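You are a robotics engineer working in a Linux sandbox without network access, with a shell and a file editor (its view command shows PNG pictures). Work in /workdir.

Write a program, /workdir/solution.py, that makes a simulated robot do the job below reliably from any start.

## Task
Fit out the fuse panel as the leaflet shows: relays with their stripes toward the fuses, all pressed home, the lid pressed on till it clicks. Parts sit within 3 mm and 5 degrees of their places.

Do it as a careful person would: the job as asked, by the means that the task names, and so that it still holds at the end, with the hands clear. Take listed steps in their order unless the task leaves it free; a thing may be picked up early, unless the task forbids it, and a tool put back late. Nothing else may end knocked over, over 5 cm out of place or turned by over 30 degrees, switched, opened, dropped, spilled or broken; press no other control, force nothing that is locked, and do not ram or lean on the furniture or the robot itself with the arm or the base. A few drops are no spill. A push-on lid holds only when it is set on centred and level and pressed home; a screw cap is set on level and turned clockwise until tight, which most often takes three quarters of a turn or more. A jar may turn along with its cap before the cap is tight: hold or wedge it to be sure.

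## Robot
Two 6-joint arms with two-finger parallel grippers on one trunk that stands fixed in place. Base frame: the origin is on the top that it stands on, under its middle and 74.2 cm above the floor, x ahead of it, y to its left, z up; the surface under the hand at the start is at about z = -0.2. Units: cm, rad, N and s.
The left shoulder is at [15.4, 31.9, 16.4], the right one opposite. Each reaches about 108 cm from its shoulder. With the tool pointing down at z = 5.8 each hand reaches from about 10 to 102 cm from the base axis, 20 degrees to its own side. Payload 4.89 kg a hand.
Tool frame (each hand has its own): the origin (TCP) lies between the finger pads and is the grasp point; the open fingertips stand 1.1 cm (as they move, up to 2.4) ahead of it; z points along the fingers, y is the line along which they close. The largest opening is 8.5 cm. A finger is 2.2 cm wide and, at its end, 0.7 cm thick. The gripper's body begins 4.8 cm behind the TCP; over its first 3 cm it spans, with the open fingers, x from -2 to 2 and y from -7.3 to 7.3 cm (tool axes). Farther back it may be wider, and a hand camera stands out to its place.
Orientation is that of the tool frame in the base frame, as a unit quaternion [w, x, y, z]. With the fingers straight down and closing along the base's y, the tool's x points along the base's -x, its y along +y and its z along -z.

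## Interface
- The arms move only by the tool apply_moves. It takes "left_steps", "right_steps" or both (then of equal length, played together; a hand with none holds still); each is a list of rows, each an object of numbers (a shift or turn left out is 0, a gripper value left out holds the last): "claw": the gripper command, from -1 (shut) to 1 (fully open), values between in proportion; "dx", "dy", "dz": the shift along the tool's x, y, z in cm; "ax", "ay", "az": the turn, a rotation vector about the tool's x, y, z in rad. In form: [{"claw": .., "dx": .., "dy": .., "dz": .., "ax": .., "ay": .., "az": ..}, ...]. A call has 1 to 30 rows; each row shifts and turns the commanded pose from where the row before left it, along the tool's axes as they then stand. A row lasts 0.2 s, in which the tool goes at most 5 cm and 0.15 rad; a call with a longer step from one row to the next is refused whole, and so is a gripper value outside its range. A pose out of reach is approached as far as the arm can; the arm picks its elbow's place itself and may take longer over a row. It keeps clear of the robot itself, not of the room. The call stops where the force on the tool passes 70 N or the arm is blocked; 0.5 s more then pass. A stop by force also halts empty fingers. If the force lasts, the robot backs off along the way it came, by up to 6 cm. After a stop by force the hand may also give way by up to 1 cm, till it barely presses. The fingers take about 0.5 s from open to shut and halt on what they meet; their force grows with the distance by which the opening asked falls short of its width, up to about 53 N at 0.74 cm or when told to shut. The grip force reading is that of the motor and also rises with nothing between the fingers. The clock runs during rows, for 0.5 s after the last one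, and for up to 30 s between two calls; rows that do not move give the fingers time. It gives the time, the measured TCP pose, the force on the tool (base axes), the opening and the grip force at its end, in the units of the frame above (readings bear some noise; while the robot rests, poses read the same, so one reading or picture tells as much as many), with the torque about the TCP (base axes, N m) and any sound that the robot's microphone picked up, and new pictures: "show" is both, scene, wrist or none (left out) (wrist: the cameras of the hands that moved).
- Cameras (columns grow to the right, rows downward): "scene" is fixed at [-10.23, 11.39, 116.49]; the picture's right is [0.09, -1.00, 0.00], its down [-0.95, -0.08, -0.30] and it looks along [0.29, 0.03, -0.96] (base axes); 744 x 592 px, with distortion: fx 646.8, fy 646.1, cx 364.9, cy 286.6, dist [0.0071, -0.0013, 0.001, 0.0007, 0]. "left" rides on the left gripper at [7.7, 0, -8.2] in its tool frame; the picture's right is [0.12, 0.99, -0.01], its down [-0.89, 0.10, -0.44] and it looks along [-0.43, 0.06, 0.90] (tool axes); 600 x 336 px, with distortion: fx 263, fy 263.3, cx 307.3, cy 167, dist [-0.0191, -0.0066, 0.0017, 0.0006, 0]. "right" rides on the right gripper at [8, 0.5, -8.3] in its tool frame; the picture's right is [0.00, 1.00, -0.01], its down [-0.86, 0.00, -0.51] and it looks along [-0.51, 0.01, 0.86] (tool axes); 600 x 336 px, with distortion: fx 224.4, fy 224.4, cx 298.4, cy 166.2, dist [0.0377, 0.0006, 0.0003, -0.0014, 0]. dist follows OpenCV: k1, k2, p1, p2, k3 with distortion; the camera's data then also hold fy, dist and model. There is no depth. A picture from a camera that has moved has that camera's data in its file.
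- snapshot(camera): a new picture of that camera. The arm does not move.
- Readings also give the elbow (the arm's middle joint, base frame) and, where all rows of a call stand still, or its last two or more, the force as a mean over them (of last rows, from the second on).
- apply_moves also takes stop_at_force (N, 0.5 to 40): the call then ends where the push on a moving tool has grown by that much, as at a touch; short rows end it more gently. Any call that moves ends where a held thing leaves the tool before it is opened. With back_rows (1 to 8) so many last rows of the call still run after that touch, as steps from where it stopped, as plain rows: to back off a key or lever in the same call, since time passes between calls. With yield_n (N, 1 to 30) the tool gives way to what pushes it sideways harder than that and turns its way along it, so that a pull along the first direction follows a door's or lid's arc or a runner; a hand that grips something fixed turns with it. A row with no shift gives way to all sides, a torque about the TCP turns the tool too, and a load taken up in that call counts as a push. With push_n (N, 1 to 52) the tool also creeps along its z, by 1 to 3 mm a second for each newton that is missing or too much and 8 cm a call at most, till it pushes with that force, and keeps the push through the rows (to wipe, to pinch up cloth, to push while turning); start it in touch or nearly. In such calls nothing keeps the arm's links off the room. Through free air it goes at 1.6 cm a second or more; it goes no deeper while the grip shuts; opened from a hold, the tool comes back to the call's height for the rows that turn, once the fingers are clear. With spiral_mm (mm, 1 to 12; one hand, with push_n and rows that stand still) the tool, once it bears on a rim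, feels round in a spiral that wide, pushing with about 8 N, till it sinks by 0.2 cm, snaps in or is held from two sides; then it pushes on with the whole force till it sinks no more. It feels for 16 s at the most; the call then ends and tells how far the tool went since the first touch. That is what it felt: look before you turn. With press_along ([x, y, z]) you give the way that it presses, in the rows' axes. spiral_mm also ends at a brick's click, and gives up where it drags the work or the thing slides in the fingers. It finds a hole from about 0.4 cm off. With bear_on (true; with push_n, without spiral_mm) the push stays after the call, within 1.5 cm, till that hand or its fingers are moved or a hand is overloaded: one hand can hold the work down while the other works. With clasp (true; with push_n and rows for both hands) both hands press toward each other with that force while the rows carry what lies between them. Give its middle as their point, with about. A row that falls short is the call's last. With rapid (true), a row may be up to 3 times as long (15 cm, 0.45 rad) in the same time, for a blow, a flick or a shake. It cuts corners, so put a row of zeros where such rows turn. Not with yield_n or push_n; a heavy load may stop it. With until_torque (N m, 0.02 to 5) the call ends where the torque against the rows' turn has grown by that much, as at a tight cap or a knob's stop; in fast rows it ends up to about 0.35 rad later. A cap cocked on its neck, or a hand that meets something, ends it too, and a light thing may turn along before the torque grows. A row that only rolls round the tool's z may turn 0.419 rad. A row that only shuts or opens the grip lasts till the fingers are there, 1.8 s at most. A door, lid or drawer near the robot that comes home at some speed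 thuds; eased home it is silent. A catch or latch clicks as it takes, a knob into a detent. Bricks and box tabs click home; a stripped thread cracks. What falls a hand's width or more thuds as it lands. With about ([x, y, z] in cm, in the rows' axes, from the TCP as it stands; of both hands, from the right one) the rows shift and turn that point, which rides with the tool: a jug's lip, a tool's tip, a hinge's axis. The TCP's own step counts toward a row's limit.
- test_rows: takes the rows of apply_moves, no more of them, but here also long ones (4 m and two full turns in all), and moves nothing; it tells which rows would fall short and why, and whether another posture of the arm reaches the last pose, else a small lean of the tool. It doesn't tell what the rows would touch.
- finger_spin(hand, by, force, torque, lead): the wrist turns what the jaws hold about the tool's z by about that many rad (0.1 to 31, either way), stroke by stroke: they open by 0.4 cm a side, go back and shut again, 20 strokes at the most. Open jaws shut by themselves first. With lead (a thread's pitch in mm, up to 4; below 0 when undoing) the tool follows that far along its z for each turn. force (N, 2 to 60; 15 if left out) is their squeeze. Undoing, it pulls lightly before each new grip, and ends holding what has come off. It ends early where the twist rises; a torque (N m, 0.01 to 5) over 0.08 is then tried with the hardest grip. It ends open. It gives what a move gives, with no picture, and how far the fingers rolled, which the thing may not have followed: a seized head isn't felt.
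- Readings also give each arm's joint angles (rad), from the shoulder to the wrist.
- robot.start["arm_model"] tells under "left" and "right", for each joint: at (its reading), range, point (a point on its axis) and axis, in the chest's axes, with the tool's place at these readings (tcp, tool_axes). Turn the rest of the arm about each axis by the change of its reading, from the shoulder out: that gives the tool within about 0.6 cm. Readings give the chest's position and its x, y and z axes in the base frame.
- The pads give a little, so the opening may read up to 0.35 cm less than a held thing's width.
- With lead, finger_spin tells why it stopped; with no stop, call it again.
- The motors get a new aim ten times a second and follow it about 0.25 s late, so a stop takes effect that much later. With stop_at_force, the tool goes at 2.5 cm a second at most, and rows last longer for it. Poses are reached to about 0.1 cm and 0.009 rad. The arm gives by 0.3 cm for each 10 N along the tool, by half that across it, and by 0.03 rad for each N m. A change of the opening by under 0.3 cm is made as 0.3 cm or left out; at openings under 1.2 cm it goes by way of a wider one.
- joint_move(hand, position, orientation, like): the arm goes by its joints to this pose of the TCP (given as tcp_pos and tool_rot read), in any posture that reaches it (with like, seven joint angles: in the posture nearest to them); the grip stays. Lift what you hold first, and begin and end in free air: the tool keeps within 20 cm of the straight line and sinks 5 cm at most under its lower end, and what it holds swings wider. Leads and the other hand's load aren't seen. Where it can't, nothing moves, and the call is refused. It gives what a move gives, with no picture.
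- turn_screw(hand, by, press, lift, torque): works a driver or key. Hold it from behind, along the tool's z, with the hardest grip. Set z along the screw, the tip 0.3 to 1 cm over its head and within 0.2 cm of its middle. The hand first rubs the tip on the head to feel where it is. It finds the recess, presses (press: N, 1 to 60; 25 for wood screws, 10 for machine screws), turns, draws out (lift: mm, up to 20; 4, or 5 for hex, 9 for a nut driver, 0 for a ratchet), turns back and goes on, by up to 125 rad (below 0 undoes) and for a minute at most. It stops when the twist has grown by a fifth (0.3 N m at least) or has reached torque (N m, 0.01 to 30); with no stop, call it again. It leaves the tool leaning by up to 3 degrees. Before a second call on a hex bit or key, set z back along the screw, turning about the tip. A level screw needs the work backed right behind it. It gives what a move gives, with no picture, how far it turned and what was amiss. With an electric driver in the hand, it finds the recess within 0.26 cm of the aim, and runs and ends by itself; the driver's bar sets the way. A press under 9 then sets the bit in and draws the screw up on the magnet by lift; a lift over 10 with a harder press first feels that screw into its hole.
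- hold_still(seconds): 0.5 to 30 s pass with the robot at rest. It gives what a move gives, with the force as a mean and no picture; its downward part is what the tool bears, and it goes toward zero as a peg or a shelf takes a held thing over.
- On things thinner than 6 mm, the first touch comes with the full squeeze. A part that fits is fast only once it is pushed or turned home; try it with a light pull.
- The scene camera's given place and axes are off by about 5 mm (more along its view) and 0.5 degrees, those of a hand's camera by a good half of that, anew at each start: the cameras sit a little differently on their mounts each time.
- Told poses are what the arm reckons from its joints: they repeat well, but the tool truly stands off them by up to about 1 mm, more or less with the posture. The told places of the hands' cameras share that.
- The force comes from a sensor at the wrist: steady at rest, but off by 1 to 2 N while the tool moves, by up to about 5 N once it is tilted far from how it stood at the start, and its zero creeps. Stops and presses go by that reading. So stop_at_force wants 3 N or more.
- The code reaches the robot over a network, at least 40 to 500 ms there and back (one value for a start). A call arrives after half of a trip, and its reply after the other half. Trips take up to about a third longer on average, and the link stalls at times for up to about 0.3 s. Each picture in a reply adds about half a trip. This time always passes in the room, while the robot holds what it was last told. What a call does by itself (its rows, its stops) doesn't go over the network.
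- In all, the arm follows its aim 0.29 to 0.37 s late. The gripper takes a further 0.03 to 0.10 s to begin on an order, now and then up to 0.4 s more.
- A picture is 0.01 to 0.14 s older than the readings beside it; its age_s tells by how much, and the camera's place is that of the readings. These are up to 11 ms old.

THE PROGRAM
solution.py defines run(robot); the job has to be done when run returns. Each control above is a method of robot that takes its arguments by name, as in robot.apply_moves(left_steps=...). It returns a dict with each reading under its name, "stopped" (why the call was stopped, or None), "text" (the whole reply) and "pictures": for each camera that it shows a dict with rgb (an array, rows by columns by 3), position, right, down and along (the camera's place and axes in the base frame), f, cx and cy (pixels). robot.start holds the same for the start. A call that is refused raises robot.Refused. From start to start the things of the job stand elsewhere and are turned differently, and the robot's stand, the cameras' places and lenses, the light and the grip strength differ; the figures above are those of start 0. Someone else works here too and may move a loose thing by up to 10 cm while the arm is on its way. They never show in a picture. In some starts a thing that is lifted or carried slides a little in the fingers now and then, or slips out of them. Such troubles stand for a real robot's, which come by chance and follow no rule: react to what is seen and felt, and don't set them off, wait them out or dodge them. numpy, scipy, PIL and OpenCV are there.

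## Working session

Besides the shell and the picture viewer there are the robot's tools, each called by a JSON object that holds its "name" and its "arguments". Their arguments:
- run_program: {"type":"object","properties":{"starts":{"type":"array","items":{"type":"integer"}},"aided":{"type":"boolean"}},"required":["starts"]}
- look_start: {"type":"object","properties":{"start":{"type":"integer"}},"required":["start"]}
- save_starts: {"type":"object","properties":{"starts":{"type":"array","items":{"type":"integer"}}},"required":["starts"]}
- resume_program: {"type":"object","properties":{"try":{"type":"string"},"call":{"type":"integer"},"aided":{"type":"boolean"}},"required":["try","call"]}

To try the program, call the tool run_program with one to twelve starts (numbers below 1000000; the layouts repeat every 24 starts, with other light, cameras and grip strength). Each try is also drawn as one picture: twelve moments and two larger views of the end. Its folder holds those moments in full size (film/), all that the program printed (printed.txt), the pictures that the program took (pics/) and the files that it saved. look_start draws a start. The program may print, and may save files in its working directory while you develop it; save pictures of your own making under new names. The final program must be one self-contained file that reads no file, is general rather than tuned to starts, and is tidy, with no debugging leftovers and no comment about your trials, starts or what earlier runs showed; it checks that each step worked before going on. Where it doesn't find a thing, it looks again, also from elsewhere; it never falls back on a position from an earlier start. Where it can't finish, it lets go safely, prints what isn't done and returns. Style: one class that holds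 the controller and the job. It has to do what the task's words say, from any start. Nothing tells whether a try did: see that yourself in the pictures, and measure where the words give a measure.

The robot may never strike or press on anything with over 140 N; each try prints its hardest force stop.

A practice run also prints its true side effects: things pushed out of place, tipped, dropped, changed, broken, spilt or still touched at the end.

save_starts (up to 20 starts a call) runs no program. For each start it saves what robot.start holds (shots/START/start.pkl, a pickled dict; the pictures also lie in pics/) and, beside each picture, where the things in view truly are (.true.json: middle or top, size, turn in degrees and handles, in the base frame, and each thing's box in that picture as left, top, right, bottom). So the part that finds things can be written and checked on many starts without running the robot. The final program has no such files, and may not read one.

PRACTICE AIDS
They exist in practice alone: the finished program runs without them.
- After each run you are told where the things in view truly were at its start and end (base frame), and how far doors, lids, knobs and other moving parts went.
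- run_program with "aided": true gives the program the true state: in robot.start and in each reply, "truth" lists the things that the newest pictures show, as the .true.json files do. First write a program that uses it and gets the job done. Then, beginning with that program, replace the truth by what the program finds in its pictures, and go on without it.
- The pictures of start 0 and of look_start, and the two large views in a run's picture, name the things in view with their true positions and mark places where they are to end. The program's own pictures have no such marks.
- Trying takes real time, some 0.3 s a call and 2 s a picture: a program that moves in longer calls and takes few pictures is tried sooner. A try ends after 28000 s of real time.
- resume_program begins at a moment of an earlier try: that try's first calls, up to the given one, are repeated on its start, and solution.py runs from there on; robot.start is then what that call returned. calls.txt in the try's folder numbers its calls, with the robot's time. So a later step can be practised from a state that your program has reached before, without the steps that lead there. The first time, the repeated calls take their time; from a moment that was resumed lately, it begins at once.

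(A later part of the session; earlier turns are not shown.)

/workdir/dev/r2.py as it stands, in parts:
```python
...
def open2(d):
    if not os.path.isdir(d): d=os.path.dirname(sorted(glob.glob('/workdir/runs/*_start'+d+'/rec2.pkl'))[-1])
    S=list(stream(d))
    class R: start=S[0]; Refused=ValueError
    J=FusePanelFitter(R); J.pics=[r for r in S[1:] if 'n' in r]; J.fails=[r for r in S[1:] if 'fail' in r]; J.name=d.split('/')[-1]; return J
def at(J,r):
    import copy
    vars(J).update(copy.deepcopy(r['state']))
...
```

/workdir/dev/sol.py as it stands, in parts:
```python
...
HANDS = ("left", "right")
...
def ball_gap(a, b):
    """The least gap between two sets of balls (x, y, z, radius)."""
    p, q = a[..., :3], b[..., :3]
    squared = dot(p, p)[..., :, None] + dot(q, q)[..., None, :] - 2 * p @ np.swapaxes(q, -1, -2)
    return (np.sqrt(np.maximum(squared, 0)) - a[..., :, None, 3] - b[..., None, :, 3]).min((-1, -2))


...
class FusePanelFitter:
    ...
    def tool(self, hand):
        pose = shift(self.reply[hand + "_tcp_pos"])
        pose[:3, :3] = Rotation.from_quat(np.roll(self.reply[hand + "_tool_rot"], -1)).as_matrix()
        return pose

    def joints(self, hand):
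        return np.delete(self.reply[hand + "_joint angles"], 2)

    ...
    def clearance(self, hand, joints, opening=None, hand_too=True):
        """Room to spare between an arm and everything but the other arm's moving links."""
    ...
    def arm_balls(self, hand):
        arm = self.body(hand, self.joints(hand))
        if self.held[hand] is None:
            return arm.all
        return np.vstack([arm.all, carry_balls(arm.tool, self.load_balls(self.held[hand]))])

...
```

```bash
cd /workdir; cat > dev/spirals.py <<'E'
import sys,re,glob,numpy as np
np.set_printoptions(precision=2,suppress=True,linewidth=200)
for f in sorted(glob.glob('runs/%s_*/log.txt'%sys.argv[1])):
    out=[];cur=None
    for l in open(f):
        if 'fit_lid' in l: break
        if '*call' in l:
            v=re.findall(r'\[+([-\d., ]*)\]',l); v=[np.array(eval(x)) if x else None for x in v]
            if 'spiral' in l: cur=(v[0],v[2])
            if 'snap' in l and cur:
                w=float(l.split(' w ')[1].split()[0])
                if w>0.1 and cur[1] is not None: out.append('%.2f/%.2f/%.2f/%d'%(cur[0][2]-cur[1][2]-v[0][2],cur[0][2]-v[0][2],np.hypot(*cur[1][:2]),v[1][2]))
                cur=None
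    print(f.split('/')[1],' '.join(out))
E
python3 dev/spirals.py 018; grep -h spiral runs/018_*/log.txt | cut -d'}' -f2 | cut -c1-40 | sed 's/\[.*//' | sort | uniq -c
```

```text
018_start27 0.73/0.39/0.22/25 0.75/0.46/0.08/23 0.78/0.49/0.11/20 0.82/0.46/0.13/21 0.92/0.50/0.06/30 0.90/0.56/0.12/28 0.96/0.56/0.12/27 0.92/0.53/0.09/30 0.91/0.47/0.12/25 0.91/0.52/0.06/28 0.93/0.50/0.06/23 0.92/0.55/0.06/29 0.98/0.55/0.11/30
018_start34 0.66/0.43/0.15/20 0.70/0.39/0.19/23 0.75/0.45/0.26/21 0.76/0.46/0.20/21 0.60/0.36/0.11/12 0.91/0.80/0.14/22 0.83/0.46/0.07/21 0.86/0.53/0.10/21 0.93/0.55/0.07/21 0.89/0.50/0.16/20 0.93/0.47/0.11/18 0.83/0.47/0.14/20 0.87/0.55/0.10/22 0.85/0.40/0.22/23
018_start37 0.84/0.58/0.25/23 0.90/0.67/0.21/30 0.78/0.47/0.27/29 0.85/0.56/0.15/33 0.89/0.76/0.12/26 0.90/0.73/0.11/28 0.89/0.57/0.21/27 0.92/0.60/0.24/27 0.94/0.66/0.19/24
018_start38 0.75/0.50/0.27/28 0.78/0.61/0.12/26 0.78/0.46/0.10/31 0.76/0.52/0.12/23 1.01/0.62/0.20/25 0.99/0.96/0.14/22
018_start41 0.74/0.44/0.21/21 1.06/0.56/0.18/19 0.64/0.37/0.12/13 0.69/0.31/0.21/14 0.89/0.77/0.09/30 0.90/0.65/0.14/28 0.91/0.79/0.15/24
018_start43 0.74/0.25/0.17/17 0.55/0.33/0.22/14 0.61/0.28/0.19/14 0.75/0.36/0.13/22 0.67/0.00/0.22/1 0.96/0.60/0.01/29 0.82/0.50/0.13/24 0.91/0.46/0.03/19 0.80/0.49/0.23/22 0.81/0.48/0.16/31 0.93/0.56/0.13/26 0.89/0.51/0.19/31 0.86/0.58/0.21/29 0.90/0.79/0.16/23 0.82/0.55/0.16/21
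018_start44 0.99/0.35/0.19/19 0.70/0.25/0.12/18 0.71/0.26/0.16/14 0.57/0.31/0.10/16 1.04/0.26/0.25/16 1.01/0.48/0.01/21 0.96/0.54/0.14/26 1.03/0.46/0.01/22 0.86/0.57/0.12/19 0.81/0.45/0.06/32 1.17/0.57/0.22/27 1.20/0.62/0.16/25 0.88/0.49/0.20/30 0.85/0.43/0.24/25 0.98/0.44/0.12/24
018_start46 0.83/0.44/0.22/24 0.92/0.45/0.17/22 0.89/0.49/0.24/30 0.83/0.40/0.08/23 0.84/0.52/0.10/20 0.92/0.51/0.11/22 0.92/0.50/0.11/28 0.84/0.47/0.18/31 0.94/0.51/0.08/30 0.88/0.52/0.27/29
     14   None 
    128  it sank and bears again, or is held fro
```

```bash
cd /workdir; cat src/50_things.py
```

```text
    # ------------------------------------------------------------------ fitting shapes to pictures

    def balanced(self, view):
        """A picture's tones with the camera's colour cast taken out."""
        return view.tone - self.tone(100 * self.white[view.hand]) * np.float32((0, 1, 1))

    def appraise(self, view, boxes):
        """Note for each pixel how far off the known things are, and how surely something else shows there."""
        eye, rays = view.pose[:3, 3], self.rays[view.hand][1::3, 1::3] @ view.pose[:3, :3].T
        known, bench, paper = (cv2.resize(self.ray_depth(eye, rays, group), view.robot.shape[::-1], interpolation=cv2.INTER_NEAREST)
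                               for group in (boxes, [self.bench()], [self.leaflet_box(1)]))
        view.depth = np.min([view.robot, known + 0.3, paper], 0)
        tone = self.balanced(view)
        bare = tone[(bench < view.depth) & (tone[..., 1] - tone[..., 2] > 0.15)]
        if len(bare) > 5000:
            self.wood[view.hand] = np.median(bare, 0)
        wood = self.wood[view.hand]
        chroma, light = tone[..., 1:], tone[..., 0] - wood[0]
        share = np.clip(chroma @ wood[1:] / (wood[1:] @ wood[1:]), 0.8, 1.25)
        odd = ramp(norm(chroma - share[..., None] * wood[1:], axis=-1), 0.07, 0.17)
        plain = np.float32((bench < view.depth) * (1 - odd))
        nearby = cv2.blur(light * plain, (91, 91)) / (cv2.blur(plain, (91, 91)) + 0.02)
        odd = np.maximum(odd, ramp(light - nearby, 0.15, 0.28) * (bench < view.depth))
        dull = cv2.dilate(np.uint8(known < 999), np.ones((7, 7))) > 0
        odd[dull] *= np.maximum(ramp(norm(chroma, axis=-1), 0.25, 0.4), ramp(light, -0.1, 0.15))[dull]
        view.layers = np.dstack([tone, odd])

    def across(self, view, points, along, offsets):
        """A view's layers at some pixels to either side of edges, and how long the edges look there."""
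        pixels = self.project(view, points)
        stretch = self.project(view, points + 0.1 * along) - pixels
        normal = unit(stretch)[..., ::-1] * (1, -1)
        values = self.sample(view.layers, pixels + np.multiply.outer(offsets, normal))
        return values, norm(stretch, axis=-1) * self.in_sight(view, points, view.depth)

    def box_score(self, views, size, colour=None):
        """A score for poses of a box: how well its edges and its colour show in the views."""
        edges = [(axis, a * np.roll(axis, 1), b * np.roll(axis, 2), share)
                 for axis in (X, Y, Z) for a, b, share in product((-1, 1), (-1, 1), (-0.38, -0.13, 0.13, 0.38))]
        points = np.array([share * axis + (a + b) / 2 for axis, a, b, share in edges]) * size
        faces = np.array([[a, b] for _, a, b, _ in edges])

        def score(poses):
            total, weight = 2.0, 8.0
            world = carry(poses, points)
            along = np.cross(faces[:, 0], faces[:, 1]) @ np.swapaxes(poses[:, :3, :3], 1, 2)
            for view in views:
                facing = dot(unit(carry(inv(poses), [view.pose[:3, 3]]) - points)[:, :, None], faces) > 0
                rim = facing[..., 0] != facing[..., 1]
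                values, length = self.across(view, world, np.where(facing[..., :1], along, -along), (1.2, 3.5, -1.2, -3.5))
                member = values[..., 3]
                if colour is not None:
                    leeway = 0.12 + 0.55 * norm(colour[1:])
                    member = member * ramp(norm((values[..., :3] - colour) / (0.8 + 2 * leeway, leeway, leeway), axis=-1), 1.4, 0.8)
                contrast = np.tanh(4 * norm(values[0, ..., :3] - values[2, ..., :3], axis=-1))
                outline = 0.4 * contrast + 0.3 * (member[:2] - member[2:]).sum(0)
                crease = facing.all(-1)
                total = total + np.sum(length * (rim * outline + 0.2 * crease * contrast), 1)
                weight = weight + np.sum(length * (rim + 0.1 * crease), 1)
            return total / weight
        return score

    def fit_box(self, score, pose, spread, normal=None):
        """Improve a box's pose, freely or sliding on the plane with this normal; spread is in cm and rad."""
        basis = np.eye(4) if normal is None else frame(0 * Z, normal @ pose[:3, :3], (0.5, 0.6, 0.7))

        def poses(rows):
            return pose @ basis @ shift(rows[..., :3]) @ turn(rows[..., 3:]) @ basis.T

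        free = np.repeat(spread, 3) * (1 if normal is None else (1, 1, 0, 0, 0, 1))
        row, quality = self.climb(lambda rows: score(poses(rows)), np.zeros(6), free, 16 if normal is None else 9, 72)
        return poses(row), quality

    def pin_score(self, views, kind, pose):
        """How well the edges of a part's pins show in the views."""
        width, (start, length) = PIN_WIDTH[kind], (BODY[kind][2], BELOW_BODY[kind][2])
        marks = []
        for x, y, flat in PINS[kind]:
            marks += [((x, y, start + share * length) + side * width * flat, Z) for side in (-0.5, 0.5) for share in (0.3, 0.55, 0.8)]
            marks += [((x, y, start + length) + side * width * flat, flat) for side in (-0.2, 0.2)]
        points, along = np.swapaxes(marks, 0, 1)
        points, along = carry(pose, points * self.scale), along @ pose[:3, :3].T
        if points[:, 2].min() < self.table - 0.4:
            return 0
        total, weight = 1.0, 3.0
        for view in views:
            rays = points - view.pose[:3, 3]
            values, length = self.across(view, points, along, (-1.7, 1.7))
            length *= self.ray_depth(view.pose[:3, 3], unit(rays), self.boxes_of(Item(kind=kind, pose=pose))[:1]) > norm(rays, axis=1)
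            brassy = ramp(-values[..., 2].min(0), 0.15, 0.4) if kind == "relay" else 1
            total += length @ (brassy * np.tanh(4 * norm(values[0, :, :3] - values[1, :, :3], axis=1)))
            weight += length.sum()
        return total / weight

    def print_score(self, views, kind, colour, near):
        """A score for poses of a relay near a given one: how well the print on its head matches the views."""
        points = grid(*[np.linspace(-1.32, 1.32, 23)] * 2, [0])
        ink = np.max([ramp(norm(points[:, None, :2] - np.linspace(ends[:2], ends[2:], 30), axis=-1).min(1) - thickness / 2, 0.1, -0.1)
                      for *ends, thickness in RELAY_PRINT], 0) * (1 if colour.saturation > 0.25 else -1)
        zones = [np.digitize(points[:, 1], (-0.95, -0.55, 0.15)) == zone for zone in range(4)]
        weights = [(kind == "relay") * ramp(unit(near[:3, 3] - view.pose[:3, 3]) @ near[:3, 2], 0.3, 0.7) for view in views]

        def pattern(values):
            return np.concatenate([unit(values[..., zone] - values[..., zone].mean(-1, keepdims=True)) / 2 for zone in zones], -1)

        def score(poses):
            total = np.zeros(poses.shape[:-2])
            for view, weight in zip(views, weights):
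                if weight:
                    total += weight * pattern(self.sample(view.tone[..., 0], self.project(view, carry(poses, points * self.scale)))) @ pattern(ink)
            return total / max(sum(weights), 0.5)
        return score

    @staticmethod
    def by_stripe(printed, pose):
        """A part's pose, turned by quarters about its axis where its print clearly asks for that."""
        nudges = grid(*[np.linspace(-0.48, 0.48, 9)] * 2, [0], np.linspace(-0.28, 0.28, 5))
        turned = pose @ spin(Z, np.arange(4) * np.pi / 2)
        matches = printed(turned[:, None] @ shift(nudges[:, :3]) @ spin(Z, nudges[:, 3])).max(1)
        return turned[matches.argmax() if matches.max() > 0.52 else 0]

    # ------------------------------------------------------------------ finding loose things

    def nearest_views(self, views, point, count):
        seeing = [view for view in views if self.in_sight(view, point, view.depth)]
        return sorted(seeing, key=lambda view: norm(view.pose[:3, 3] - point))[:count]

    def colour_at(self, views, point):
        """The tone of what lies at a point, its hue and saturation, and how light it is beside the bench."""
        patch = point + grid(*[(-0.4, -0.2, 0, 0.2, 0.4)] * 2, [0])
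        around = point * (1, 1, 0) + grid(*[np.linspace(-9, 9, 16)] * 2, [self.table])
        readings = []
        for view in self.nearest_views(views, point, 4) or views:
            pixels = self.project(view, patch)
            tone = np.median(self.sample(view.layers, pixels)[:, :3], 0)
            hue, saturation = self.hue(view.hand, np.median(self.sample(view.picture["rgb"], pixels), 0))
            bench = self.sample(view.layers, self.project(view, around))
            bench = bench[(bench[:, 3] < 0.3) & self.in_sight(view, around, view.depth), 0]
            readings.append([*tone, np.cos(hue), np.sin(hue), saturation, tone[0] - np.median([*bench, self.wood[view.hand][0]])])
        *tone, cos, sin, saturation, light = np.median(readings, 0)
        return Item(tone=np.array(tone), hue=np.arctan2(sin, cos), saturation=saturation, light=light)

    @staticmethod
    def colour_gap(a, b, tint=0.0, glare=0.0):
        """How unlike two colours are; about 1 between red and orange, and between grey and white."""
        vivid = [ramp(colour.saturation, 0.2, 0.3) for colour in (a, b)]
        hue = np.abs((a.hue - b.hue - tint + np.pi) % (2 * np.pi) - np.pi) / 0.3
        return 4 * abs(vivid[0] - vivid[1]) + min(vivid) * hue + (1 - max(vivid)) * np.abs(a.light - b.light - glare) / 0.4

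    def chart(self, views, cells):
        """For points over the bench, how surely an unknown thing is there."""
        total, weight = 0, 1e-6
        for view in views:
            trust = self.in_sight(view, cells, view.depth) / np.sum((cells - view.pose[:3, 3]) ** 2, -1)
            total, weight = total + trust * self.sample(view.layers[..., 3], self.project(view, cells)), weight + trust
        return np.float32(total / weight)

    def bench_cells(self):
        pose, half = self.bench()
        u, v = (np.arange(-reach, reach, CELL) for reach in half[:2])
        return carry(pose, grid(u, v, half[2:])).reshape(len(u), len(v), 3)

    def find_large(self, kind, views):
        """The lid or a holder, if the views show it."""
        size = np.multiply(BELOW_BODY.get(kind, BODY[kind]), self.scale)
        cells = self.bench_cells() + size * Z
        chart = self.chart(views, cells)
        offsets = grid(*[np.arange(-40, 41) * CELL] * 2, [0]).reshape(81, 81, 3)
        guesses = []
        for angle in np.arange(0, np.pi, 0.1):
            beyond = box_distance(offsets, [box(spin(Z, angle), 0 * Z, size)])
            inside, ring = beyond < 0, (beyond > 0) & (beyond < 2)
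            match = cv2.filter2D(chart, -1, inside / inside.sum() - 0.5 * ring / ring.sum(), borderType=cv2.BORDER_CONSTANT)
            guesses.append((match.max(), angle, cells.reshape(-1, 3)[match.argmax()]))
        match, angle, top = max(guesses, key=lambda guess: guess[0])
        if match < 0.6:
            return None
        pose = frame(top - size * Z / 2, -Z, (self.panel @ spin(Z, angle))[:3, 1])
        score = self.box_score(self.nearest_views(views, top, 6), size)
        pose, quality = self.fit_box(score, self.fit_box(score, pose, (0.6, 0.05), Z)[0], (0.15, 0.015), Z)
        return Item(kind=kind, pose=shift((BODY[kind][2] * self.scale * (kind == "lid") + size[2] / 2) * Z) @ pose, quality=quality, failures=0)

    def kind_of(self, colour):
        return self.seat_kind(min(SEATS, key=lambda seat: self.colour_gap(colour, self.plan[seat])))

    def fit_body(self, views, point, size, tone):
        """The pose of a part's body near a point, and how well it fits. Most lie flat; some stand or lean."""
        score = self.box_score(views, size, tone)
        heights = np.unique(np.round([self.table, point[2] - 0.8], 2)) + size[1] / 2
        places = self.upright(grid(*np.add.outer(point[:2], (-0.6, -0.2, 0.2, 0.6)), heights, np.arange(0, np.pi, 0.2)))
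        lying = places @ spin(X, np.pi / 2)
        pose, quality = self.fit_box(score, lying[score(lying).argmax()], (0.25, 0.12), Z)
        if quality > 0.8 or len(views) < 2:
            return pose, quality
        places = self.upright(grid(*np.add.outer(point[:2], (-0.5, 0, 0.5)), point[2] + np.arange(-0.5, 2.1, 0.5), np.arange(0, np.pi, 0.3)))
        rests = [np.eye(4), spin(Y, np.pi / 2), spin(X, np.pi / 2)] if np.ptp(size) > 1 else [np.eye(4)]
        for start in [pose] + [places[score(places @ rest).argmax()] @ rest for rest in rests]:
            raised, merit = self.fit_box(score, start, (0.25, 0.15))
            lowest = raised[2, 3] - np.abs(raised[2, :3]) @ size / 2 - self.table
            propped = box_distance(raised[:3, 3], self.fixtures()) < 2.3 or raised[2, 3] > self.table + size[1] / 2 + 0.45
            if merit - 0.05 > quality and lowest > -0.2 and propped:
                pose, quality = raised, merit - 0.05
        return pose, quality

    def fit_part(self, views, point):
        """The fuse or relay that shows at a point, or None."""
        views = self.nearest_views(views, point, 4)
        if not views:
            return None
        colour = self.colour_at(views, point)
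        for _ in range(2):
            kind = self.kind_of(colour)
            size = np.multiply(BODY[kind], self.scale)
            pose, quality = self.fit_body(views, point, size, colour.tone)
            colour = self.colour_at(views, pose[:3, 3] + 0.45 * Z / np.max(np.abs(pose[2, :3]) / size))
            if self.kind_of(colour) == kind:
                options = [pose @ twist @ shift(-size * Z / 2) for twist in CUBE_TURNS
                           if np.allclose(np.abs(twist[:3, :3]) @ size, size, atol=0.4)]
                pose = max(options, key=lambda option: self.pin_score(views, kind, option))
                pose = self.by_stripe(self.print_score(views, kind, colour, pose), pose)
                return Item(kind=kind, pose=pose, colour=colour, quality=quality, failures=0)
        return None

    def find_parts(self, views, centre, radius):
        """The fuses and relays that the views show within a radius, on the bench or on something."""
        cells = self.bench_cells()
        for pose, half in self.fixtures():
            if abs(pose[2, 2]) > 0.99 and half.max() > 4:
                covered = box_distance(cells, [(pose, half + 99 * Z)]) < 0
                cells[covered, 2] = np.maximum(cells[covered, 2], pose[2, 3] + half[2])
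        cells += 0.8 * Z
        chart = self.chart(views, cells)
        peaks = cv2.GaussianBlur(chart, (0, 0), 0.7 / CELL) - 0.7 * cv2.GaussianBlur(chart, (0, 0), 3 / CELL)
        found = (peaks == cv2.dilate(peaks, np.ones((5, 5)))) & (peaks > 0.3) & (norm((cells - centre)[..., :2], axis=-1) < radius)
        parts, taken = [], [self.boxes_of(part)[0] for part in self.seated.values()]
        for peak, point in sorted(zip(peaks[found], cells[found]), key=lambda spot: -spot[0])[:30]:
            part = self.fit_part(views, point) if box_distance(point, taken) > 0.3 else None
            if part and part.quality > 0.42 and box_distance(self.middle(part), [*taken, *self.panel_boxes(), self.leaflet_box(1)]) > 0:
                part.quality = min(part.quality, peak + 0.12)
                parts.append(part)
                taken += self.boxes_of(part)
        return parts
```

```bash
cd /workdir; cat src/55_survey.py
```

```text
    # ------------------------------------------------------------------ keeping track of the bench

    def stray(self, spread):
        """A small level offset, so that a second look or try differs from the first."""
        return self.random.uniform(-spread, spread, 3) * (1, 1, 0)

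    def find_landmarks(self):
        """Find the panel and the leaflet from high up."""
        view = self.look_at(26 * X + self.stray(3), Z, 48, down=X, loyalty=30)
        self.panel = self.find_panel(view)
        if self.panel is None:
            raise RuntimeError("the panel is not in sight")
        view = self.look_at((55, 0, 10) + self.stray(3), (-0.8, 0, 1), 48, [view.hand], X, loyalty=30)
        self.leaflet = self.find_leaflet(view)
        if self.leaflet is None:
            raise RuntimeError("the leaflet is not in sight")
        self.headroom = 7.5
        return view

    def study_leaflet(self, hand):
        _, up, facing, _ = self.leaflet.pose[:3].T
        target = carry(self.leaflet.pose, [np.multiply((0.2, 0.14, 0), self.leaflet.size[0]) + self.stray(0.7)])[0]
        self.read_leaflet(self.look_at(target, facing, 21, [hand], unit(up * (1, 1, 0)), loyalty=20))

    def survey(self):
        """Look over the whole bench and note everything on it."""
        right, back, _, middle = self.panel[:3].T
        views = []
        for hand in HANDS:
            side = INWARD[hand]
            stations = [(middle + side * u * right + v * back - 4 * Z, Z - 0.35 * np.sign(v) * back, back)
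                        for u, v in ((10, 2), (13, 15), (40, 17), (42, -6), (13, -16))]
            for target, toward, down in stations + [((10, 26 * side, 0), (0.3, -0.3 * side, 1), X)]:
                views.append(self.look_at(target + self.stray(2), toward + self.stray(0.1), 31, [hand], down, loyalty=10))
        self.large = {}
        for kind in ("lid", "fuse holder", "relay holder"):
            self.note_large(kind, views)
        self.note_parts(views, middle, 99)

    def look_round(self, point, direction, distance, count):
        """Pictures of a point from several sides."""
        sides = carry(spin(Z, np.arctan2(direction[1], direction[0]) + 2 * np.pi * np.arange(count) / count), [(0.45, 0, 1)])
        views = [self.look_at(point, sides[0, 0], distance)]
        return views + [self.look_at(point, side, distance, [views[0].hand]) for side in sides[1:, 0]]

    def note_large(self, kind, views):
        for view in views:
            self.appraise(view, self.fixtures(self.large.get(kind)))
        thing = self.find_large(kind, views)
        if thing:
            self.large[kind] = thing
        return thing

    def note_parts(self, views, centre, radius):
        """Bring the list of loose parts up to date; tells those that the views show."""
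        for view in views:
            self.appraise(view, self.fixtures())
        found, kept = self.find_parts(views, centre, radius), []
        for old in self.parts:
            place = self.middle(old)
            same = [new for new in found if norm(self.middle(new) - place) < 1.8]
            for new in same:
                new.failures = old.failures
            watched = norm(place - centre) < radius - 1 and self.nearest_views(views, place, 1)
            gone = watched and (norm(place - centre) < 1 or self.chart(views, place) < 0.4)
            kept += [old] * (not same and not gone)
        self.parts = kept + found
        return found

    def part_for(self, seat, near):
        """The loose part for a seat, or None. The real colours lie a little off the printed ones, all the same way."""
        tint, glare = grid(np.linspace(-0.35, 0.35, 15), np.linspace(-0.3, 0.4, 8)).T
        seats = [seat] + [other for other in SEATS if other not in self.seated and other != seat]

        def misfit(part, place):
            return np.minimum(self.colour_gap(part.colour, self.plan[place], tint, glare), 3) ** 2 + 9 * (part.kind != self.seat_kind(place))

        costs = np.full((len(tint), len(seats), len(self.parts) + len(seats)), 6.0)
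        for (i, place), (j, part) in product(enumerate(seats), enumerate(self.parts)):
            doubt = 2 * ramp(-part.quality, -0.58, -0.42) * (1 + part.failures)
            costs[:, i, j] = misfit(part, place) + doubt + (i == 0) * (0.1 * (norm(self.middle(part) - near) > 4) + 0.06 * min(part.failures, 3))
        pairings = [linear_sum_assignment(cost) for cost in costs]
        totals = [cost[pairs].sum() for cost, pairs in zip(costs, pairings)] + tint ** 2 + glare ** 2
        totals += sum(misfit(part, place) for place, part in self.seated.items())
        choice = pairings[totals.argmin()][1][0]
        return self.parts[choice] if choice < len(self.parts) else None

    def locate(self, seat):
        """The part for a seat, just seen from close by."""
        place, surveyed = self.panel[:3, 3], False
        for _ in range(8):
            part = self.part_for(seat, place)
            if part:
                place = self.middle(part)
                seen = self.note_parts(self.look_round(place, part.pose[:3, 2] + self.stray(0.2 + part.failures), 19, 2), place, 8)
                part = self.part_for(seat, place)
                if any(part is new for new in seen) and norm(self.middle(part) - place) < 4:
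                    return part
                self.lost_at = place
            elif self.lost_at is not None:
                place, self.lost_at = np.append(self.lost_at[:2], self.table), None
                self.note_parts(self.look_round(place, self.stray(1), 30, 3), place, 22)
            elif not surveyed:
                self.survey()
                surveyed = True
        raise RuntimeError("the part is not to be found")
```

```bash
cd /workdir; sed -n '9,19p;74,98p' runs/018_start37/log.txt | cut -c1-190; echo; sed -n 245,253p runs/018_start37/log.txt | cut -c1-190; cat dev/crop.py; cat dev/r2.py
```

```text
  90   99 fit_seat (0, 0) call 53 pic 24
 105  110  note_parts pics[24, 25] [11.1   4.07  1.36] 8 -> [relay[11.1  4.   1.4] q0.73 L0.59]
 105  111  plan_grasp relay[11.1  4.   1.4] q0.73 L0.59 -> left c4.0 o4.4
 105  111  pick_up relay[11.1  4.   1.4] q0.73 L0.59 left c4.0 o4.4 call 57 pic 26
 124  124   !! pick_up the jaws did not close on the relay call 65 pic 27
 126  126 fit_seat (0, 0) call 66 pic 27
 135  133  note_parts pics[27, 28] [ 31.38 -37.52   1.36] 8 -> [relay[ 31.4 -37.4   1.4] q0.72 L0.45]
 135  134  plan_grasp relay[ 31.4 -37.4   1.4] q0.72 L0.45 -> left c0.6 o4.4
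 135  134  pick_up relay[ 31.4 -37.4   1.4] q0.72 L0.45 left c0.6 o4.4 call 70 pic 29
 147  143  hand_over left call 76 pic 30
 147  143   plan_meeting left -> c4.5 [44.  5. 16.]
 373  352 fit_seat (0, 3) call 197 pic 51
 383  362  note_parts pics[51, 52] [11.13  4.01  1.36] 8 -> [relay[11.1  4.   1.4] q0.79 L0.57]
 383  363  plan_grasp relay[11.1  4.   1.4] q0.79 L0.57 -> right c3.9 o4.4
 383  363  pick_up relay[11.1  4.   1.4] q0.79 L0.57 right c3.9 o4.4 call 202 pic 53
 394  376   !! pick_up the jaws did not close on the relay call 207 pic 54
 396  377 fit_seat (0, 3) call 208 pic 54
 402  383  note_parts pics[54, 55] [11.15  4.02  1.36] 8 -> [relay[11.2  4.   1.4] q0.71 L0.60]
 402  384  plan_grasp relay[11.2  4.   1.4] q0.71 L0.60 -> right c3.9 o4.4
 402  384  pick_up relay[11.2  4.   1.4] q0.71 L0.60 right c3.9 o4.4 call 212 pic 56
 416  394   !! pick_up the jaws did not close on the relay call 219 pic 57
 418  396 fit_seat (0, 3) call 220 pic 57
 423  402  note_parts pics[57, 58] [11.16  4.    1.36] 8 -> [relay[11.2  4.   1.4] q0.71 L0.61]
 423  402  plan_grasp relay[11.2  4.   1.4] q0.71 L0.61 -> left c4.1 o4.4
 423  402  pick_up relay[11.2  4.   1.4] q0.71 L0.61 left c4.1 o4.4 call 224 pic 59
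 440  414   !! pick_up the jaws did not close on the relay call 232 pic 60
 442  415 fit_seat (0, 3) call 233 pic 60
 451  423  note_parts pics[60, 61] [11.15  4.03  1.36] 8 -> [relay[11.2  4.   1.4] q0.74 L0.55]
 451  424  plan_grasp relay[11.2  4.   1.4] q0.74 L0.55 -> left c4.3 o4.4
 451  424  pick_up relay[11.2  4.   1.4] q0.74 L0.55 left c4.3 o4.4 call 237 pic 62
 464  433  hand_over left call 243 pic 63
 464  433   plan_meeting left -> c3.4 [ 22. -20.  14.]
 473  443   measure_grip left pics[63, 64] [ 0.03  0.12 -0.01] [-0.02 -0.01  0.23]
 473  443   plan_meeting left -> c-8.4 [ 22. -20.  14.]
 484  453   measure_grip right pics[65, 66] [ 0. -0.  0.] [-0. -0. -0.]
 484  453  plug_in right (0, 3) call 255 pic 67

1095 1001 fit_seat (2, 1) call 567 pic 127
1107 1011  note_parts pics[127, 128] [14.09 30.76  0.47] 8 -> [fuse[14.  30.8  0.5] q0.81 h18]
1107 1011  plan_grasp fuse[14.  30.8  0.5] q0.81 h18 -> right c9.5 o5.0
1107 1011  pick_up fuse[14.  30.8  0.5] q0.81 h18 right c9.5 o5.0 call 572 pic 129
1123 1022   !! pick_up the jaws did not close on the fuse call 578 pic 130
1124 1023 fit_seat (2, 1) call 579 pic 130
1132 1029  note_parts pics[130, 131] [14.03 30.76  0.47] 8 -> [fuse[13.7 30.3  0.5] q0.82 h18]
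1132 1030  plan_grasp fuse[13.7 30.3  0.5] q0.82 h18 -> right c9.7 o5.0
1132 1030  pick_up fuse[13.7 30.3  0.5] q0.82 h18 right c9.7 o5.0 call 583 pic 132
import sys; sys.path.insert(0,'/workdir/dev')
from r2 import *
# crop.py START:x,y,z:n,n,n ...
ims=[]
for a in sys.argv[1:]:
    d,pt,ns=a.split(':'); J=open2(d); pt=np.array(eval(pt),float)
    for n in map(int,ns.split(',')):
        v=pic(J,n); c=J.project(v,pt); k=3.; M=np.float32([[k,0,180-k*c[0]],[0,k,180-k*c[1]]]); im=cv2.warpAffine(v.picture['rgb'][...,::-1],M,(360,360),flags=cv2.INTER_CUBIC)
        for p in J.parts+[Item(kind=t.kind,pose=J.tool(h)@t.grip) for h,t in J.held.items() if t]:
            for (P,half),col in zip(J.boxes_of(p),((255,255,0),(255,0,255))):
                C=grid(*[(-1,1)]*3); q=np.int32(J.project(v,carry(P,C*half))*k+M[:,2])
                for i in range(8):
                    for j in range(i):
                        if abs(C[i]-C[j]).sum()==2 and abs(q).max()<3000: cv2.line(im,tuple(map(int,q[i])),tuple(map(int,q[j])),col,1)
        T=[t for t in v.truth or [] if 'centre' in t and norm(t['centre']-pt)<5]
        print(d,n,[(t['name'],t['centre'],t.get('tilt')) for t in T]); cv2.putText(im,'%s %d'%(d,n),(5,20),0,.6,(0,255,0),2); ims.append(im)
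c=min(len(ims),5); ims+=[0*ims[0]]*(-len(ims)%c); cv2.imwrite('/workdir/tmp/a.png',np.vstack([np.hstack(ims[i:i+c]) for i in range(0,len(ims),c)]))
import sys; sys.path.insert(0,'/workdir/dev')
from t_find import *
def stream(d):
    with open(d+'/rec2.pkl','rb') as f:
        try:
            while 1: yield pickle.load(f)
        except (EOFError,pickle.UnpicklingError): return
def open2(d):
    if not os.path.isdir(d): d=os.path.dirname(sorted(glob.glob('/workdir/runs/*_start'+d+'/rec2.pkl'))[-1])
    S=list(stream(d))
    class R: start=S[0]; Refused=ValueError
    J=FusePanelFitter(R); J.pics=[r for r in S[1:] if 'n' in r]; J.fails=[r for r in S[1:] if 'fail' in r]; J.name=d.split('/')[-1]; return J
def at(J,r):
    import copy
    vars(J).update(copy.deepcopy(r['state']))
def pic(J,n):
    r=J.pics[n]; at(J,r); p=dict(r['picture'],rgb=cv2.imdecode(r['picture']['rgb'],1))
    J.robot.snapshot=lambda camera:{'pictures':{camera:p}}
    v=J.look(r['hand']); v.tag=r['tag']; v.truth=r['truth']; v.n=n; return v
def true_pose(J,t,near):
    """true pose of a part, with the symmetric variant nearest to a guess (axis & centre only are sure)"""
    return t
def held_err(J,hand,T):
    p=J.held[hand]; P=J.tool(hand)@p.grip; L=(BODY[p.kind][2]+BELOW_BODY[p.kind][2])*J.scale; c=carry(P,[(0,0,L/2)])[0]
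    T=[t for t in T or [] if t['name'].split()[-1]==p.kind and norm(c-t['centre'])<3]
    if not T: return None
    t=T[0]; return (t['centre']-c)@J.tool(hand)[:3,:3], t['tilt']-np.degrees(np.arccos(np.clip(-P[2,2],-1,1)))
def groups(J):
    """in-hand picture groups"""
    out=[];i=0
    while i<len(J.pics):
        r=J.pics[i]; H=[h for h,t in r['state']['held'].items() if t and t.kind!='lid']; g=[i]
        if H:
            if i+1<len(J.pics) and J.pics[i+1]['tag']==r['tag'] and J.pics[i+1]['hand']!=r['hand'] and (r['hand']=='left' or 'plug_in' in r['tag']): g.append(i+1)
            out.append((H[0],g))
        i=g[-1]+1
    return out
if __name__=='__main__':
    J=open2(sys.argv[1]); ims=[];line=''
    for h,g in groups(J):
        V=[pic(J,n) for n in g]; e=held_err(J,h,sum([v.truth or [] for v in V],[])); p=J.held[h]; p.pose=J.tool(h)@p.grip
        line+='%3d %s %s | '%(g[0],p.kind[0],'-' if e is None else '%5.2f %5.2f %5.2f %3d'%(*e[0],e[1]))
        if 'plug_in' in V[0].tag: print(line); line=''
        ims+=[draw(J,v,p,75,1.5) for v in V]
    mont(ims[:80],10)
```

```bash
cd /workdir; python3 dev/crop.py 37:11.1,4,1.4:51,52,53,56,59 | cut -c1-150; grep -n -E '^(20[5-8]|6[3-6]) ' runs/018_start37/calls.txt | cut -c1-300
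```

```text
37 51 [('cube relay', [10.9, 3.5, 1.3], 90)]
37 52 [('cube relay', [10.9, 3.5, 1.3], 90)]
37 53 [('cube relay', [10.9, 3.5, 1.3], 90)]
37 56 [('cube relay', [11.0, 3.5, 1.3], 90)]
37 59 [('cube relay', [11.0, 3.5, 1.3], 90)]
63:63 122.3 s apply_moves
64:64 123.5 s apply_moves
65:65 124.6 s apply_moves
66:66 126.6 s apply_moves
205:205 392.2 s apply_moves
206:206 393.4 s apply_moves
207:207 394.6 s apply_moves
208:208 396.6 s apply_moves
```

View /workdir/tmp/a.png

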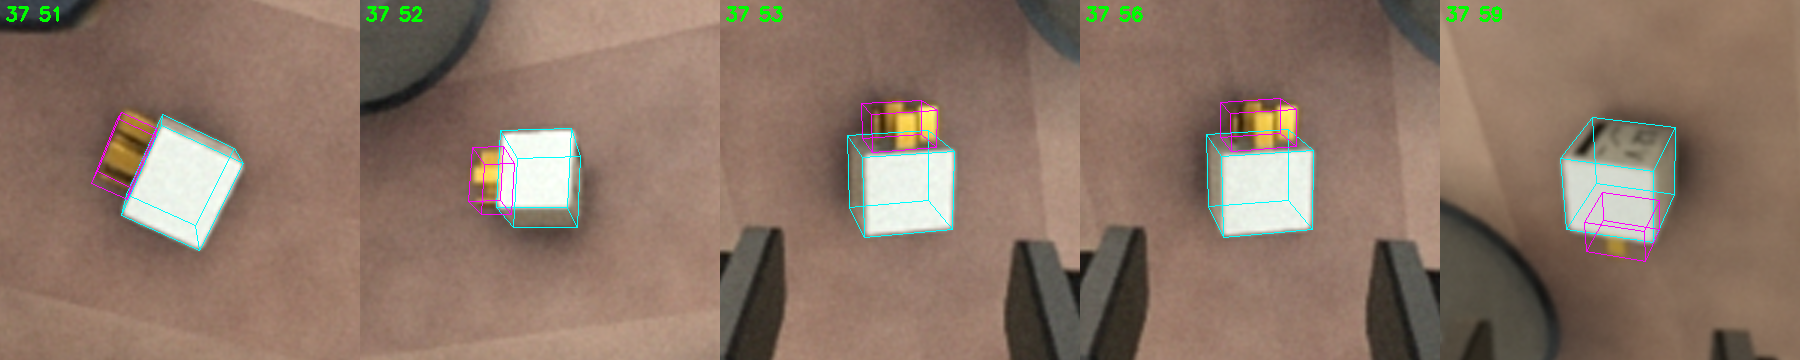

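```bash
cd /workdir; sed -n '140,176p' runs/018_start46/log.txt | grep -v -E 'pick_up fuse|fit_seat' | cut -c1-170; echo; sed -n '140,150p;213,232p;254,264p' runs/018_start44/log.txt | grep -v -E 'pick_up fuse|fit_seat'| cut -c1-170; echo; sed -n '205,228p' runs/018_start34/log.txt | grep -v -E 'pick_up fuse|fit_seat'| cut -c1-170
```

```text
 582  544  note_parts pics[70, 71] [23.6  -3.94 -0.32] 8 -> [fuse[23.6 -3.9  0. ] q0.81 h-139]
 582  549  plan_grasp fuse[23.6 -3.9  0. ] q0.81 h-139 -> left c12.6 o5.1
 599  559   !! pick_up the jaws did not close on the fuse call 325 pic 73
 610  569  note_parts pics[73, 74] [ 0.16 30.88 -0.32] 8 -> [fuse[ 0.3 30.8 -0.3] q0.84 h-139, fuse[ 7.6 29.9 -0.3] q0.79 h42]
 610  570  plan_grasp fuse[ 0.3 30.8 -0.3] q0.84 h-139 -> right c11.8 o5.1
 628  582   !! pick_up the jaws did not close on the fuse call 338 pic 76
 642  592  note_parts pics[76, 77] [23.59 -3.9   0.01] 8 -> [fuse[23.  -4.  -0.3] q0.85 h-140]
 642  594  plan_grasp fuse[23.  -4.  -0.3] q0.85 h-140 -> right c10.7 o5.1
 653  601  set_down right call 348 pic 79
 668  613  note_parts pics[79, 80] [ 0.34 30.81 -0.32] 8 -> [fuse[-0.2 30.6 -0.3] q0.87 h-139, fuse[ 7.6 30.  -0.3] q0.84 h43]
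 668  614  plan_grasp fuse[-0.2 30.6 -0.3] q0.87 h-139 -> right c10.8 o5.1
 684  624   !! pick_up the jaws did not close on the fuse call 364 pic 82
 696  633  note_parts pics[82, 83] [-0.21 30.64 -0.32] 8 -> [fuse[-0.9 30.5 -0.3] q0.83 h-142, fuse[ 7.5 30.  -0.3] q0.84 h42]
 696  634  plan_grasp fuse[-0.9 30.5 -0.3] q0.83 h-142 -> right c10.4 o5.1
 696  634  shove_clear fuse[-0.9 30.5 -0.3] q0.83 h-142 call 371 pic 84
 727  655  note_parts pics[84, 85] [37.9  -4.99 -0.16] 8 -> [fuse[38.  -5.1 -0.3] q0.85 h-141]
 727  655  plan_grasp fuse[38.  -5.1 -0.3] q0.85 h-141 -> right c1.7 o4.6
 740  664  hand_over right call 389 pic 87
 740  665   plan_meeting right -> c4.3 [ 34. -10.  11.]
 760  686   measure_grip right pics[87, 88] [ 0. -0. -0.] [-0. -0. -0.]
 760  686   plan_meeting right -> c-8.3 [ 34. -10.  11.]
 771  696   measure_grip left pics[89, 90] [0. 0. 0.] [0. 0. 0.]
 771  696  plug_in left (1, 0) call 404 pic 91
 777  702   measure_grip left pics[91] [-0.02  0.    0.27] [-0.    0.03 -0.  ]
 783  715    *call 412 left {'push_n': 12, 'spiral_mm': 4} it sank and bears again, or is held from two sides; the comm None [22.1, 15.28, 6.92] F [0.2, -0.7, 1.6] w 0.88
 793  716    *call 413 left {}  None [22.1, 15.28, 6.92] F [-2.3, 2.0, 13.1] w 0.88 []
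 794  718    *call 414 left {}  None [22.14, 15.27, 6.8] F [-4.9, 3.5, 23.1] w 0.88 []
 796  719    *call 415 left {}  snap [22.11, 15.28, 6.48] F [-0.8, 2.4, 24.8] w 0.88 []

 781  721  note_parts pics[96, 97] [18.22 35.68  0.11] 8 -> [fuse[18.3 35.6  0.1] q0.86 h49, fuse[18.4 43.5  0.1] q0.86 h139]
 781  722  plan_grasp fuse[18.3 35.6  0.1] q0.86 h49 -> right c10.5 o5.0
 802  734   !! pick_up the jaws did not close on the fuse call 387 pic 99
 815  743  note_parts pics[99, 100] [35.1  -4.19  0.1 ] 8 -> [fuse[35.1 -4.3  0.1] q0.82 h45]
 815  744  plan_grasp fuse[35.1 -4.3  0.1] q0.82 h45 -> right c1.9 o4.6
 827  752  hand_over right call 399 pic 102
 827  752   plan_meeting right -> c3.3 [34. -4. 12.]
 838  767   measure_grip right pics[102, 103] [-0. -0.  0.] [-0.  0. -0.]
1140 1034  note_parts pics[134, 135] [18.26 35.61  0.11] 8 -> [fuse[18.3 36.3  0.1] q0.88 h49, fuse[18.4 43.5  0.1] q0.86 h143]
1140 1035  plan_grasp fuse[18.3 36.3  0.1] q0.88 h49 -> right c10.2 o5.0
1156 1045   !! pick_up the jaws did not close on the fuse call 562 pic 137
1168 1054  note_parts pics[137, 138] [18.34 36.3   0.11] 8 -> [fuse[18.4 37.   0.1] q0.82 h44, fuse[18.3 43.4  0.1] q0.82 h134]
1168 1054  plan_grasp fuse[18.4 37.   0.1] q0.82 h44 -> right c10.2 o5.0
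1168 1054  shove_clear fuse[18.4 37.   0.1] q0.82 h44 call 568 pic 139
1197 1076  note_parts pics[139, 140] [17.59 29.96  0.11] 8 -> [fuse[18.  28.1  0.1] q0.79 h44]
1197 1077  plan_grasp fuse[18.  28.1  0.1] q0.79 h44 -> right c1.8 o4.6
1211 1087  hand_over right call 586 pic 142
1211 1087   plan_meeting right -> c3.6 [40. -2. 12.]
1225 1102   measure_grip right pics[142, 143] [ 0.   -0.27  0.13] [-0.08  0.    0.  ]
1225 1102   plan_meeting right -> c-8.1 [40. -2. 12.]
1239 1116   measure_grip left pics[144, 145] [0.05 0.   0.07] [ 0.   -0.06  0.  ]
1239 1116  plug_in left (2, 2) call 603 pic 146
1245 1122   measure_grip left pics[146] [ 0. -0. -0.] [-0. -0. -0.]
1251 1141    *call 611 left {'push_n': 12, 'spiral_mm': 4} it sank and bears again, or is held from two sides; the comm None [24.17, 13.75, 7.01] F [0.3, 1.1, 1.3] w 0.83
1346 1215  note_parts pics[155, 156] [18.3  43.41  0.11] 8 -> [fuse[18.5 43.5  0.1] q0.88 h140]
1346 1215  plan_grasp fuse[18.5 43.5  0.1] q0.88 h140 -> right c9.3 o4.6
1353 1223   !! pick_up the right arm finds no clear way call 654 pic 157
1365 1231  note_parts pics[157, 158] [18.46 43.51  0.11] 8 -> [fuse[18.5 43.4  0.1] q0.85 h133]
1365 1231  plan_grasp fuse[18.5 43.4  0.1] q0.85 h133 -> right c9.4 o4.6
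1382 1242  set_down right call 667 pic 160
1404 1261  note_parts pics[160, 161] [35.05 -4.14  0.18] 8 -> [fuse[35.  -4.2  0.1] q0.87 h130]

1173 1050  note_parts pics[128, 129] [7.05 7.81 0.3 ] 8 -> [fuse[7.1 7.8 0.3] q0.80 h-137]
1173 1051  plan_grasp fuse[7.1 7.8 0.3] q0.80 h-137 -> left c10.0 o5.1
1190 1061   !! pick_up the jaws did not close on the fuse call 534 pic 131
1198 1068  note_parts pics[131, 132] [7.1  7.78 0.3 ] 8 -> [fuse[7.5 7.2 0.3] q0.89 h-138]
1198 1069  plan_grasp fuse[7.5 7.2 0.3] q0.89 h-138 -> left c10.0 o5.1
1214 1080   !! pick_up the jaws did not close on the fuse call 546 pic 134
1226 1089  note_parts pics[134, 135] [7.54 7.17 0.3 ] 8 -> [fuse[8.3 6.5 0.3] q0.88 h-137]
1226 1090  plan_grasp fuse[8.3 6.5 0.3] q0.88 h-137 -> left c10.1 o5.1
1226 1090  shove_clear fuse[8.3 6.5 0.3] q0.88 h-137 call 551 pic 136
1251 1111  note_parts pics[136, 137] [12.86  5.6   0.3 ] 8 -> [fuse[11.8  3.7  0.3] q0.83 h-136]
1251 1111  plan_grasp fuse[11.8  3.7  0.3] q0.83 h-136 -> right c9.4 o4.6
1264 1121  set_down right call 567 pic 139
1284 1141  note_parts pics[139, 140] [ 38.52 -13.27   0.35] 8 -> [fuse[ 38.5 -13.2   0.3] q0.84 h-137]
1284 1141  plan_grasp fuse[ 38.5 -13.2   0.3] q0.84 h-137 -> right c2.1 o4.6
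1298 1152  hand_over right call 582 pic 142
1298 1152   plan_meeting right -> c3.1 [ 39. -16.  15.]
1308 1164   measure_grip right pics[142, 143] [ 0.  0. -0.] [-0.  0.  0.]
```

```bash
cd /workdir; cat dev/ed.py; sed -n '150,160p' runs/018_start27/log.txt | cut -c1-170; sed -n '188,212p' runs/018_start38/log.txt | cut -c1-170; python3 - <<'E'
import sys; sys.path.insert(0,'/workdir/dev')
from r2 import *
np.set_printoptions(precision=2,suppress=True,linewidth=200)
for s,key in (('27','stand aside'),('44','no clear'),('38','to meet'),('41','fell short')):
    J=open2(s); f=[f for f in J.fails if key in f['fail']][0]; at(J,f); print(s,f['fail'],f['tag'])
    for h in HANDS: print('  ',h,J.joints(h),J.tool(h)[:3,3],'clear %.1f'%J.clearance(h,J.joints(h)), J.held[h] and J.held[h].grip[:3].ravel())
    print('  gap',ball_gap(J.arm_balls('left'),J.arm_balls('right')))
E
```

```text
def sub(f,a,b,n=1):
    f='/workdir/'+f; s=open(f).read(); assert s.count(a)>=1,(f,a); assert n==0 or s.count(a)==n,(f,a,s.count(a)); open(f,'w').write(s.replace(a,b))
 686  640    *call 389 right {}  snap [29.09, 6.66, 5.86] F [-2.6, -2.1, 27.6] w 0.84 []
 689  641   feel_in right [29.1   6.83  4.95] 1.19 -> True
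 691  642 fit_seat (1, 3) call 392 pic 98
 701  652  !! fit_seat the left arm finds no way to stand aside call 395 pic 99
 701  652 fit_seat (1, 3) call 395 pic 99
 708  658  note_parts pics[99, 100] [ 8.14 26.43 -0.42] 8 -> [fuse[ 8.2 26.3 -0.4] q0.84 h50]
 708  658  plan_grasp fuse[ 8.2 26.3 -0.4] q0.84 h50 -> right c2.4 o4.5
 708  658  pick_up fuse[ 8.2 26.3 -0.4] q0.84 h50 right c2.4 o4.5 call 399 pic 101
 722  668  hand_over right call 405 pic 102
 722  668   plan_meeting right -> c3.4 [46.  5. 12.]
 735  680   measure_grip right pics[102, 103] [-0.    0.19  0.07] [ 0.06 -0.    0.  ]
 957  868 fit_seat (1, 3) call 490 pic 119
 963  874  note_parts pics[119, 120] [10.06  1.6   0.2 ] 8 -> [fuse[10.1  1.6  0.2] q0.79 h49]
 963  874  plan_grasp fuse[10.1  1.6  0.2] q0.79 h49 -> left c10.5 o5.1
 963  874  pick_up fuse[10.1  1.6  0.2] q0.79 h49 left c10.5 o5.1 call 494 pic 121
 977  884  set_down left call 500 pic 122
 999  901  note_parts pics[122, 123] [ 0.65 27.31  0.2 ] 8 -> [fuse[ 0.8 27.3  0.2] q0.82 h51]
 999  901  plan_grasp fuse[ 0.8 27.3  0.2] q0.82 h51 -> right c3.1 o4.6
 999  901  pick_up fuse[ 0.8 27.3  0.2] q0.82 h51 right c3.1 o4.6 call 509 pic 124
1017  913  hand_over right call 517 pic 125
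1017  913   plan_meeting right -> c3.2 [40. 31. 14.]
1035  929   plan_meeting right -> c2.7 [38. 19. 14.]
1042  937   measure_grip right pics[125, 126] [0.   0.07 0.1 ] [ 0.06  0.   -0.  ]
1042  937    !! plan_meeting the hands find no place to meet call 528 pic 127
1042  937 set_down right call 528 pic 127
1055  947 fit_seat (1, 3) call 533 pic 127
1068  957  note_parts pics[127, 128] [35.7  16.83  0.28] 8 -> [fuse[35.6 16.9  0.2] q0.79 h48]
1068  957  plan_grasp fuse[35.6 16.9  0.2] q0.79 h48 -> right c2.0 o4.6
1068  957  pick_up fuse[35.6 16.9  0.2] q0.79 h48 right c2.0 o4.6 call 537 pic 129
1079  964  hand_over right call 542 pic 130
1079  964   plan_meeting right -> c2.5 [45. 23. 12.]
1086  972   measure_grip right pics[130, 131] [ 0.  0. -0.] [ 0. -0.  0.]
1086  973   plan_meeting right -> c-8.3 [45. 23. 12.]
1097  983   measure_grip left pics[132, 133] [-0. -0. -0.] [ 0. -0.  0.]
1097  983  plug_in left (1, 3) call 556 pic 134
1108  993   measure_grip left pics[134] [-0.04  0.    0.04] [ 0. -0.  0.]
27 the left arm finds no way to stand aside ('fit_seat',)
   left [ 1.   -0.35  1.45  1.1   1.57  0.88] [11.08  9.22 49.92] clear 2.1 None
   right [ 1.29  0.54  1.54  2.15  1.4  -1.05] [ 7.69 27.79 10.44] clear 0.4 None
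  gap 1.773844622417018
44 the right arm finds no clear way ('fit_seat', 'pick_up')
   left [-0.2  -0.5   2.    1.5   1.57 -0.02] [36.78 34.61 32.27] clear 2.1 None
   right [-0.04  0.09  2.15  1.73  0.7   1.  ] [ 42.86 -11.52  15.74] clear 2.1 None
  gap 38.33741471831016
38 the hands find no place to meet ('fit_seat', 'hand_over', 'plan_meeting')
   left [-0.36 -0.27  2.23  1.51  0.95 -0.98] [39.49 25.42 20.6 ] clear 2.1 None
   right [0.87 0.39 2.03 3.1  1.54 2.78] [37.34 16.8  14.05] clear 2.1 [ 0.   -0.26 -0.97  2.13  1.    0.   -0.    0.    0.   -0.97  0.26  1.7 ]
  gap 3.3684842892808105
41 the right hand did not arrive: it fell short ('stand_clear',)
   left [ 1.33 -0.3   2.11  1.87  1.71  0.89] [ 5.16  3.68 24.56] clear -0.4 None
   right [ 1.02 -0.27  2.08  1.75  1.43 -0.85] [ 9.9  -3.27 23.43] clear 2.1 None
  gap 0.9628690762684489
```

```bash
cd /workdir; cat dev/show.py; python3 dev/show.py 41 147 148 149 150 166 170
```

```text
import sys; sys.path.insert(0,'/workdir/dev')
from r2 import *
d=sys.argv[1]
if not os.path.isdir(d): d=os.path.dirname(sorted(glob.glob('/workdir/runs/*_start'+d+'/rec2.pkl'))[-1])
N=[int(a) for a in sys.argv[2:]]; ims={}
for r in stream(d):
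    if r.get('n') in N:
        im=cv2.imdecode(r['picture']['rgb'],1)[...,::-1].copy(); cv2.putText(im,'%d %s'%(r['n'],r['hand']),(5,20),0,.6,(0,255,0),2); ims[r['n']]=im
        if len(ims)==len(N): break
L=[ims[n] for n in N if n in ims]; c=min(len(L),3 if len(L)>4 else 2); L+=[0*L[0]]*(-len(L)%c)
cv2.imwrite('/workdir/tmp/a.png',np.vstack([np.hstack(L[i:i+c]) for i in range(0,len(L),c)]))
```

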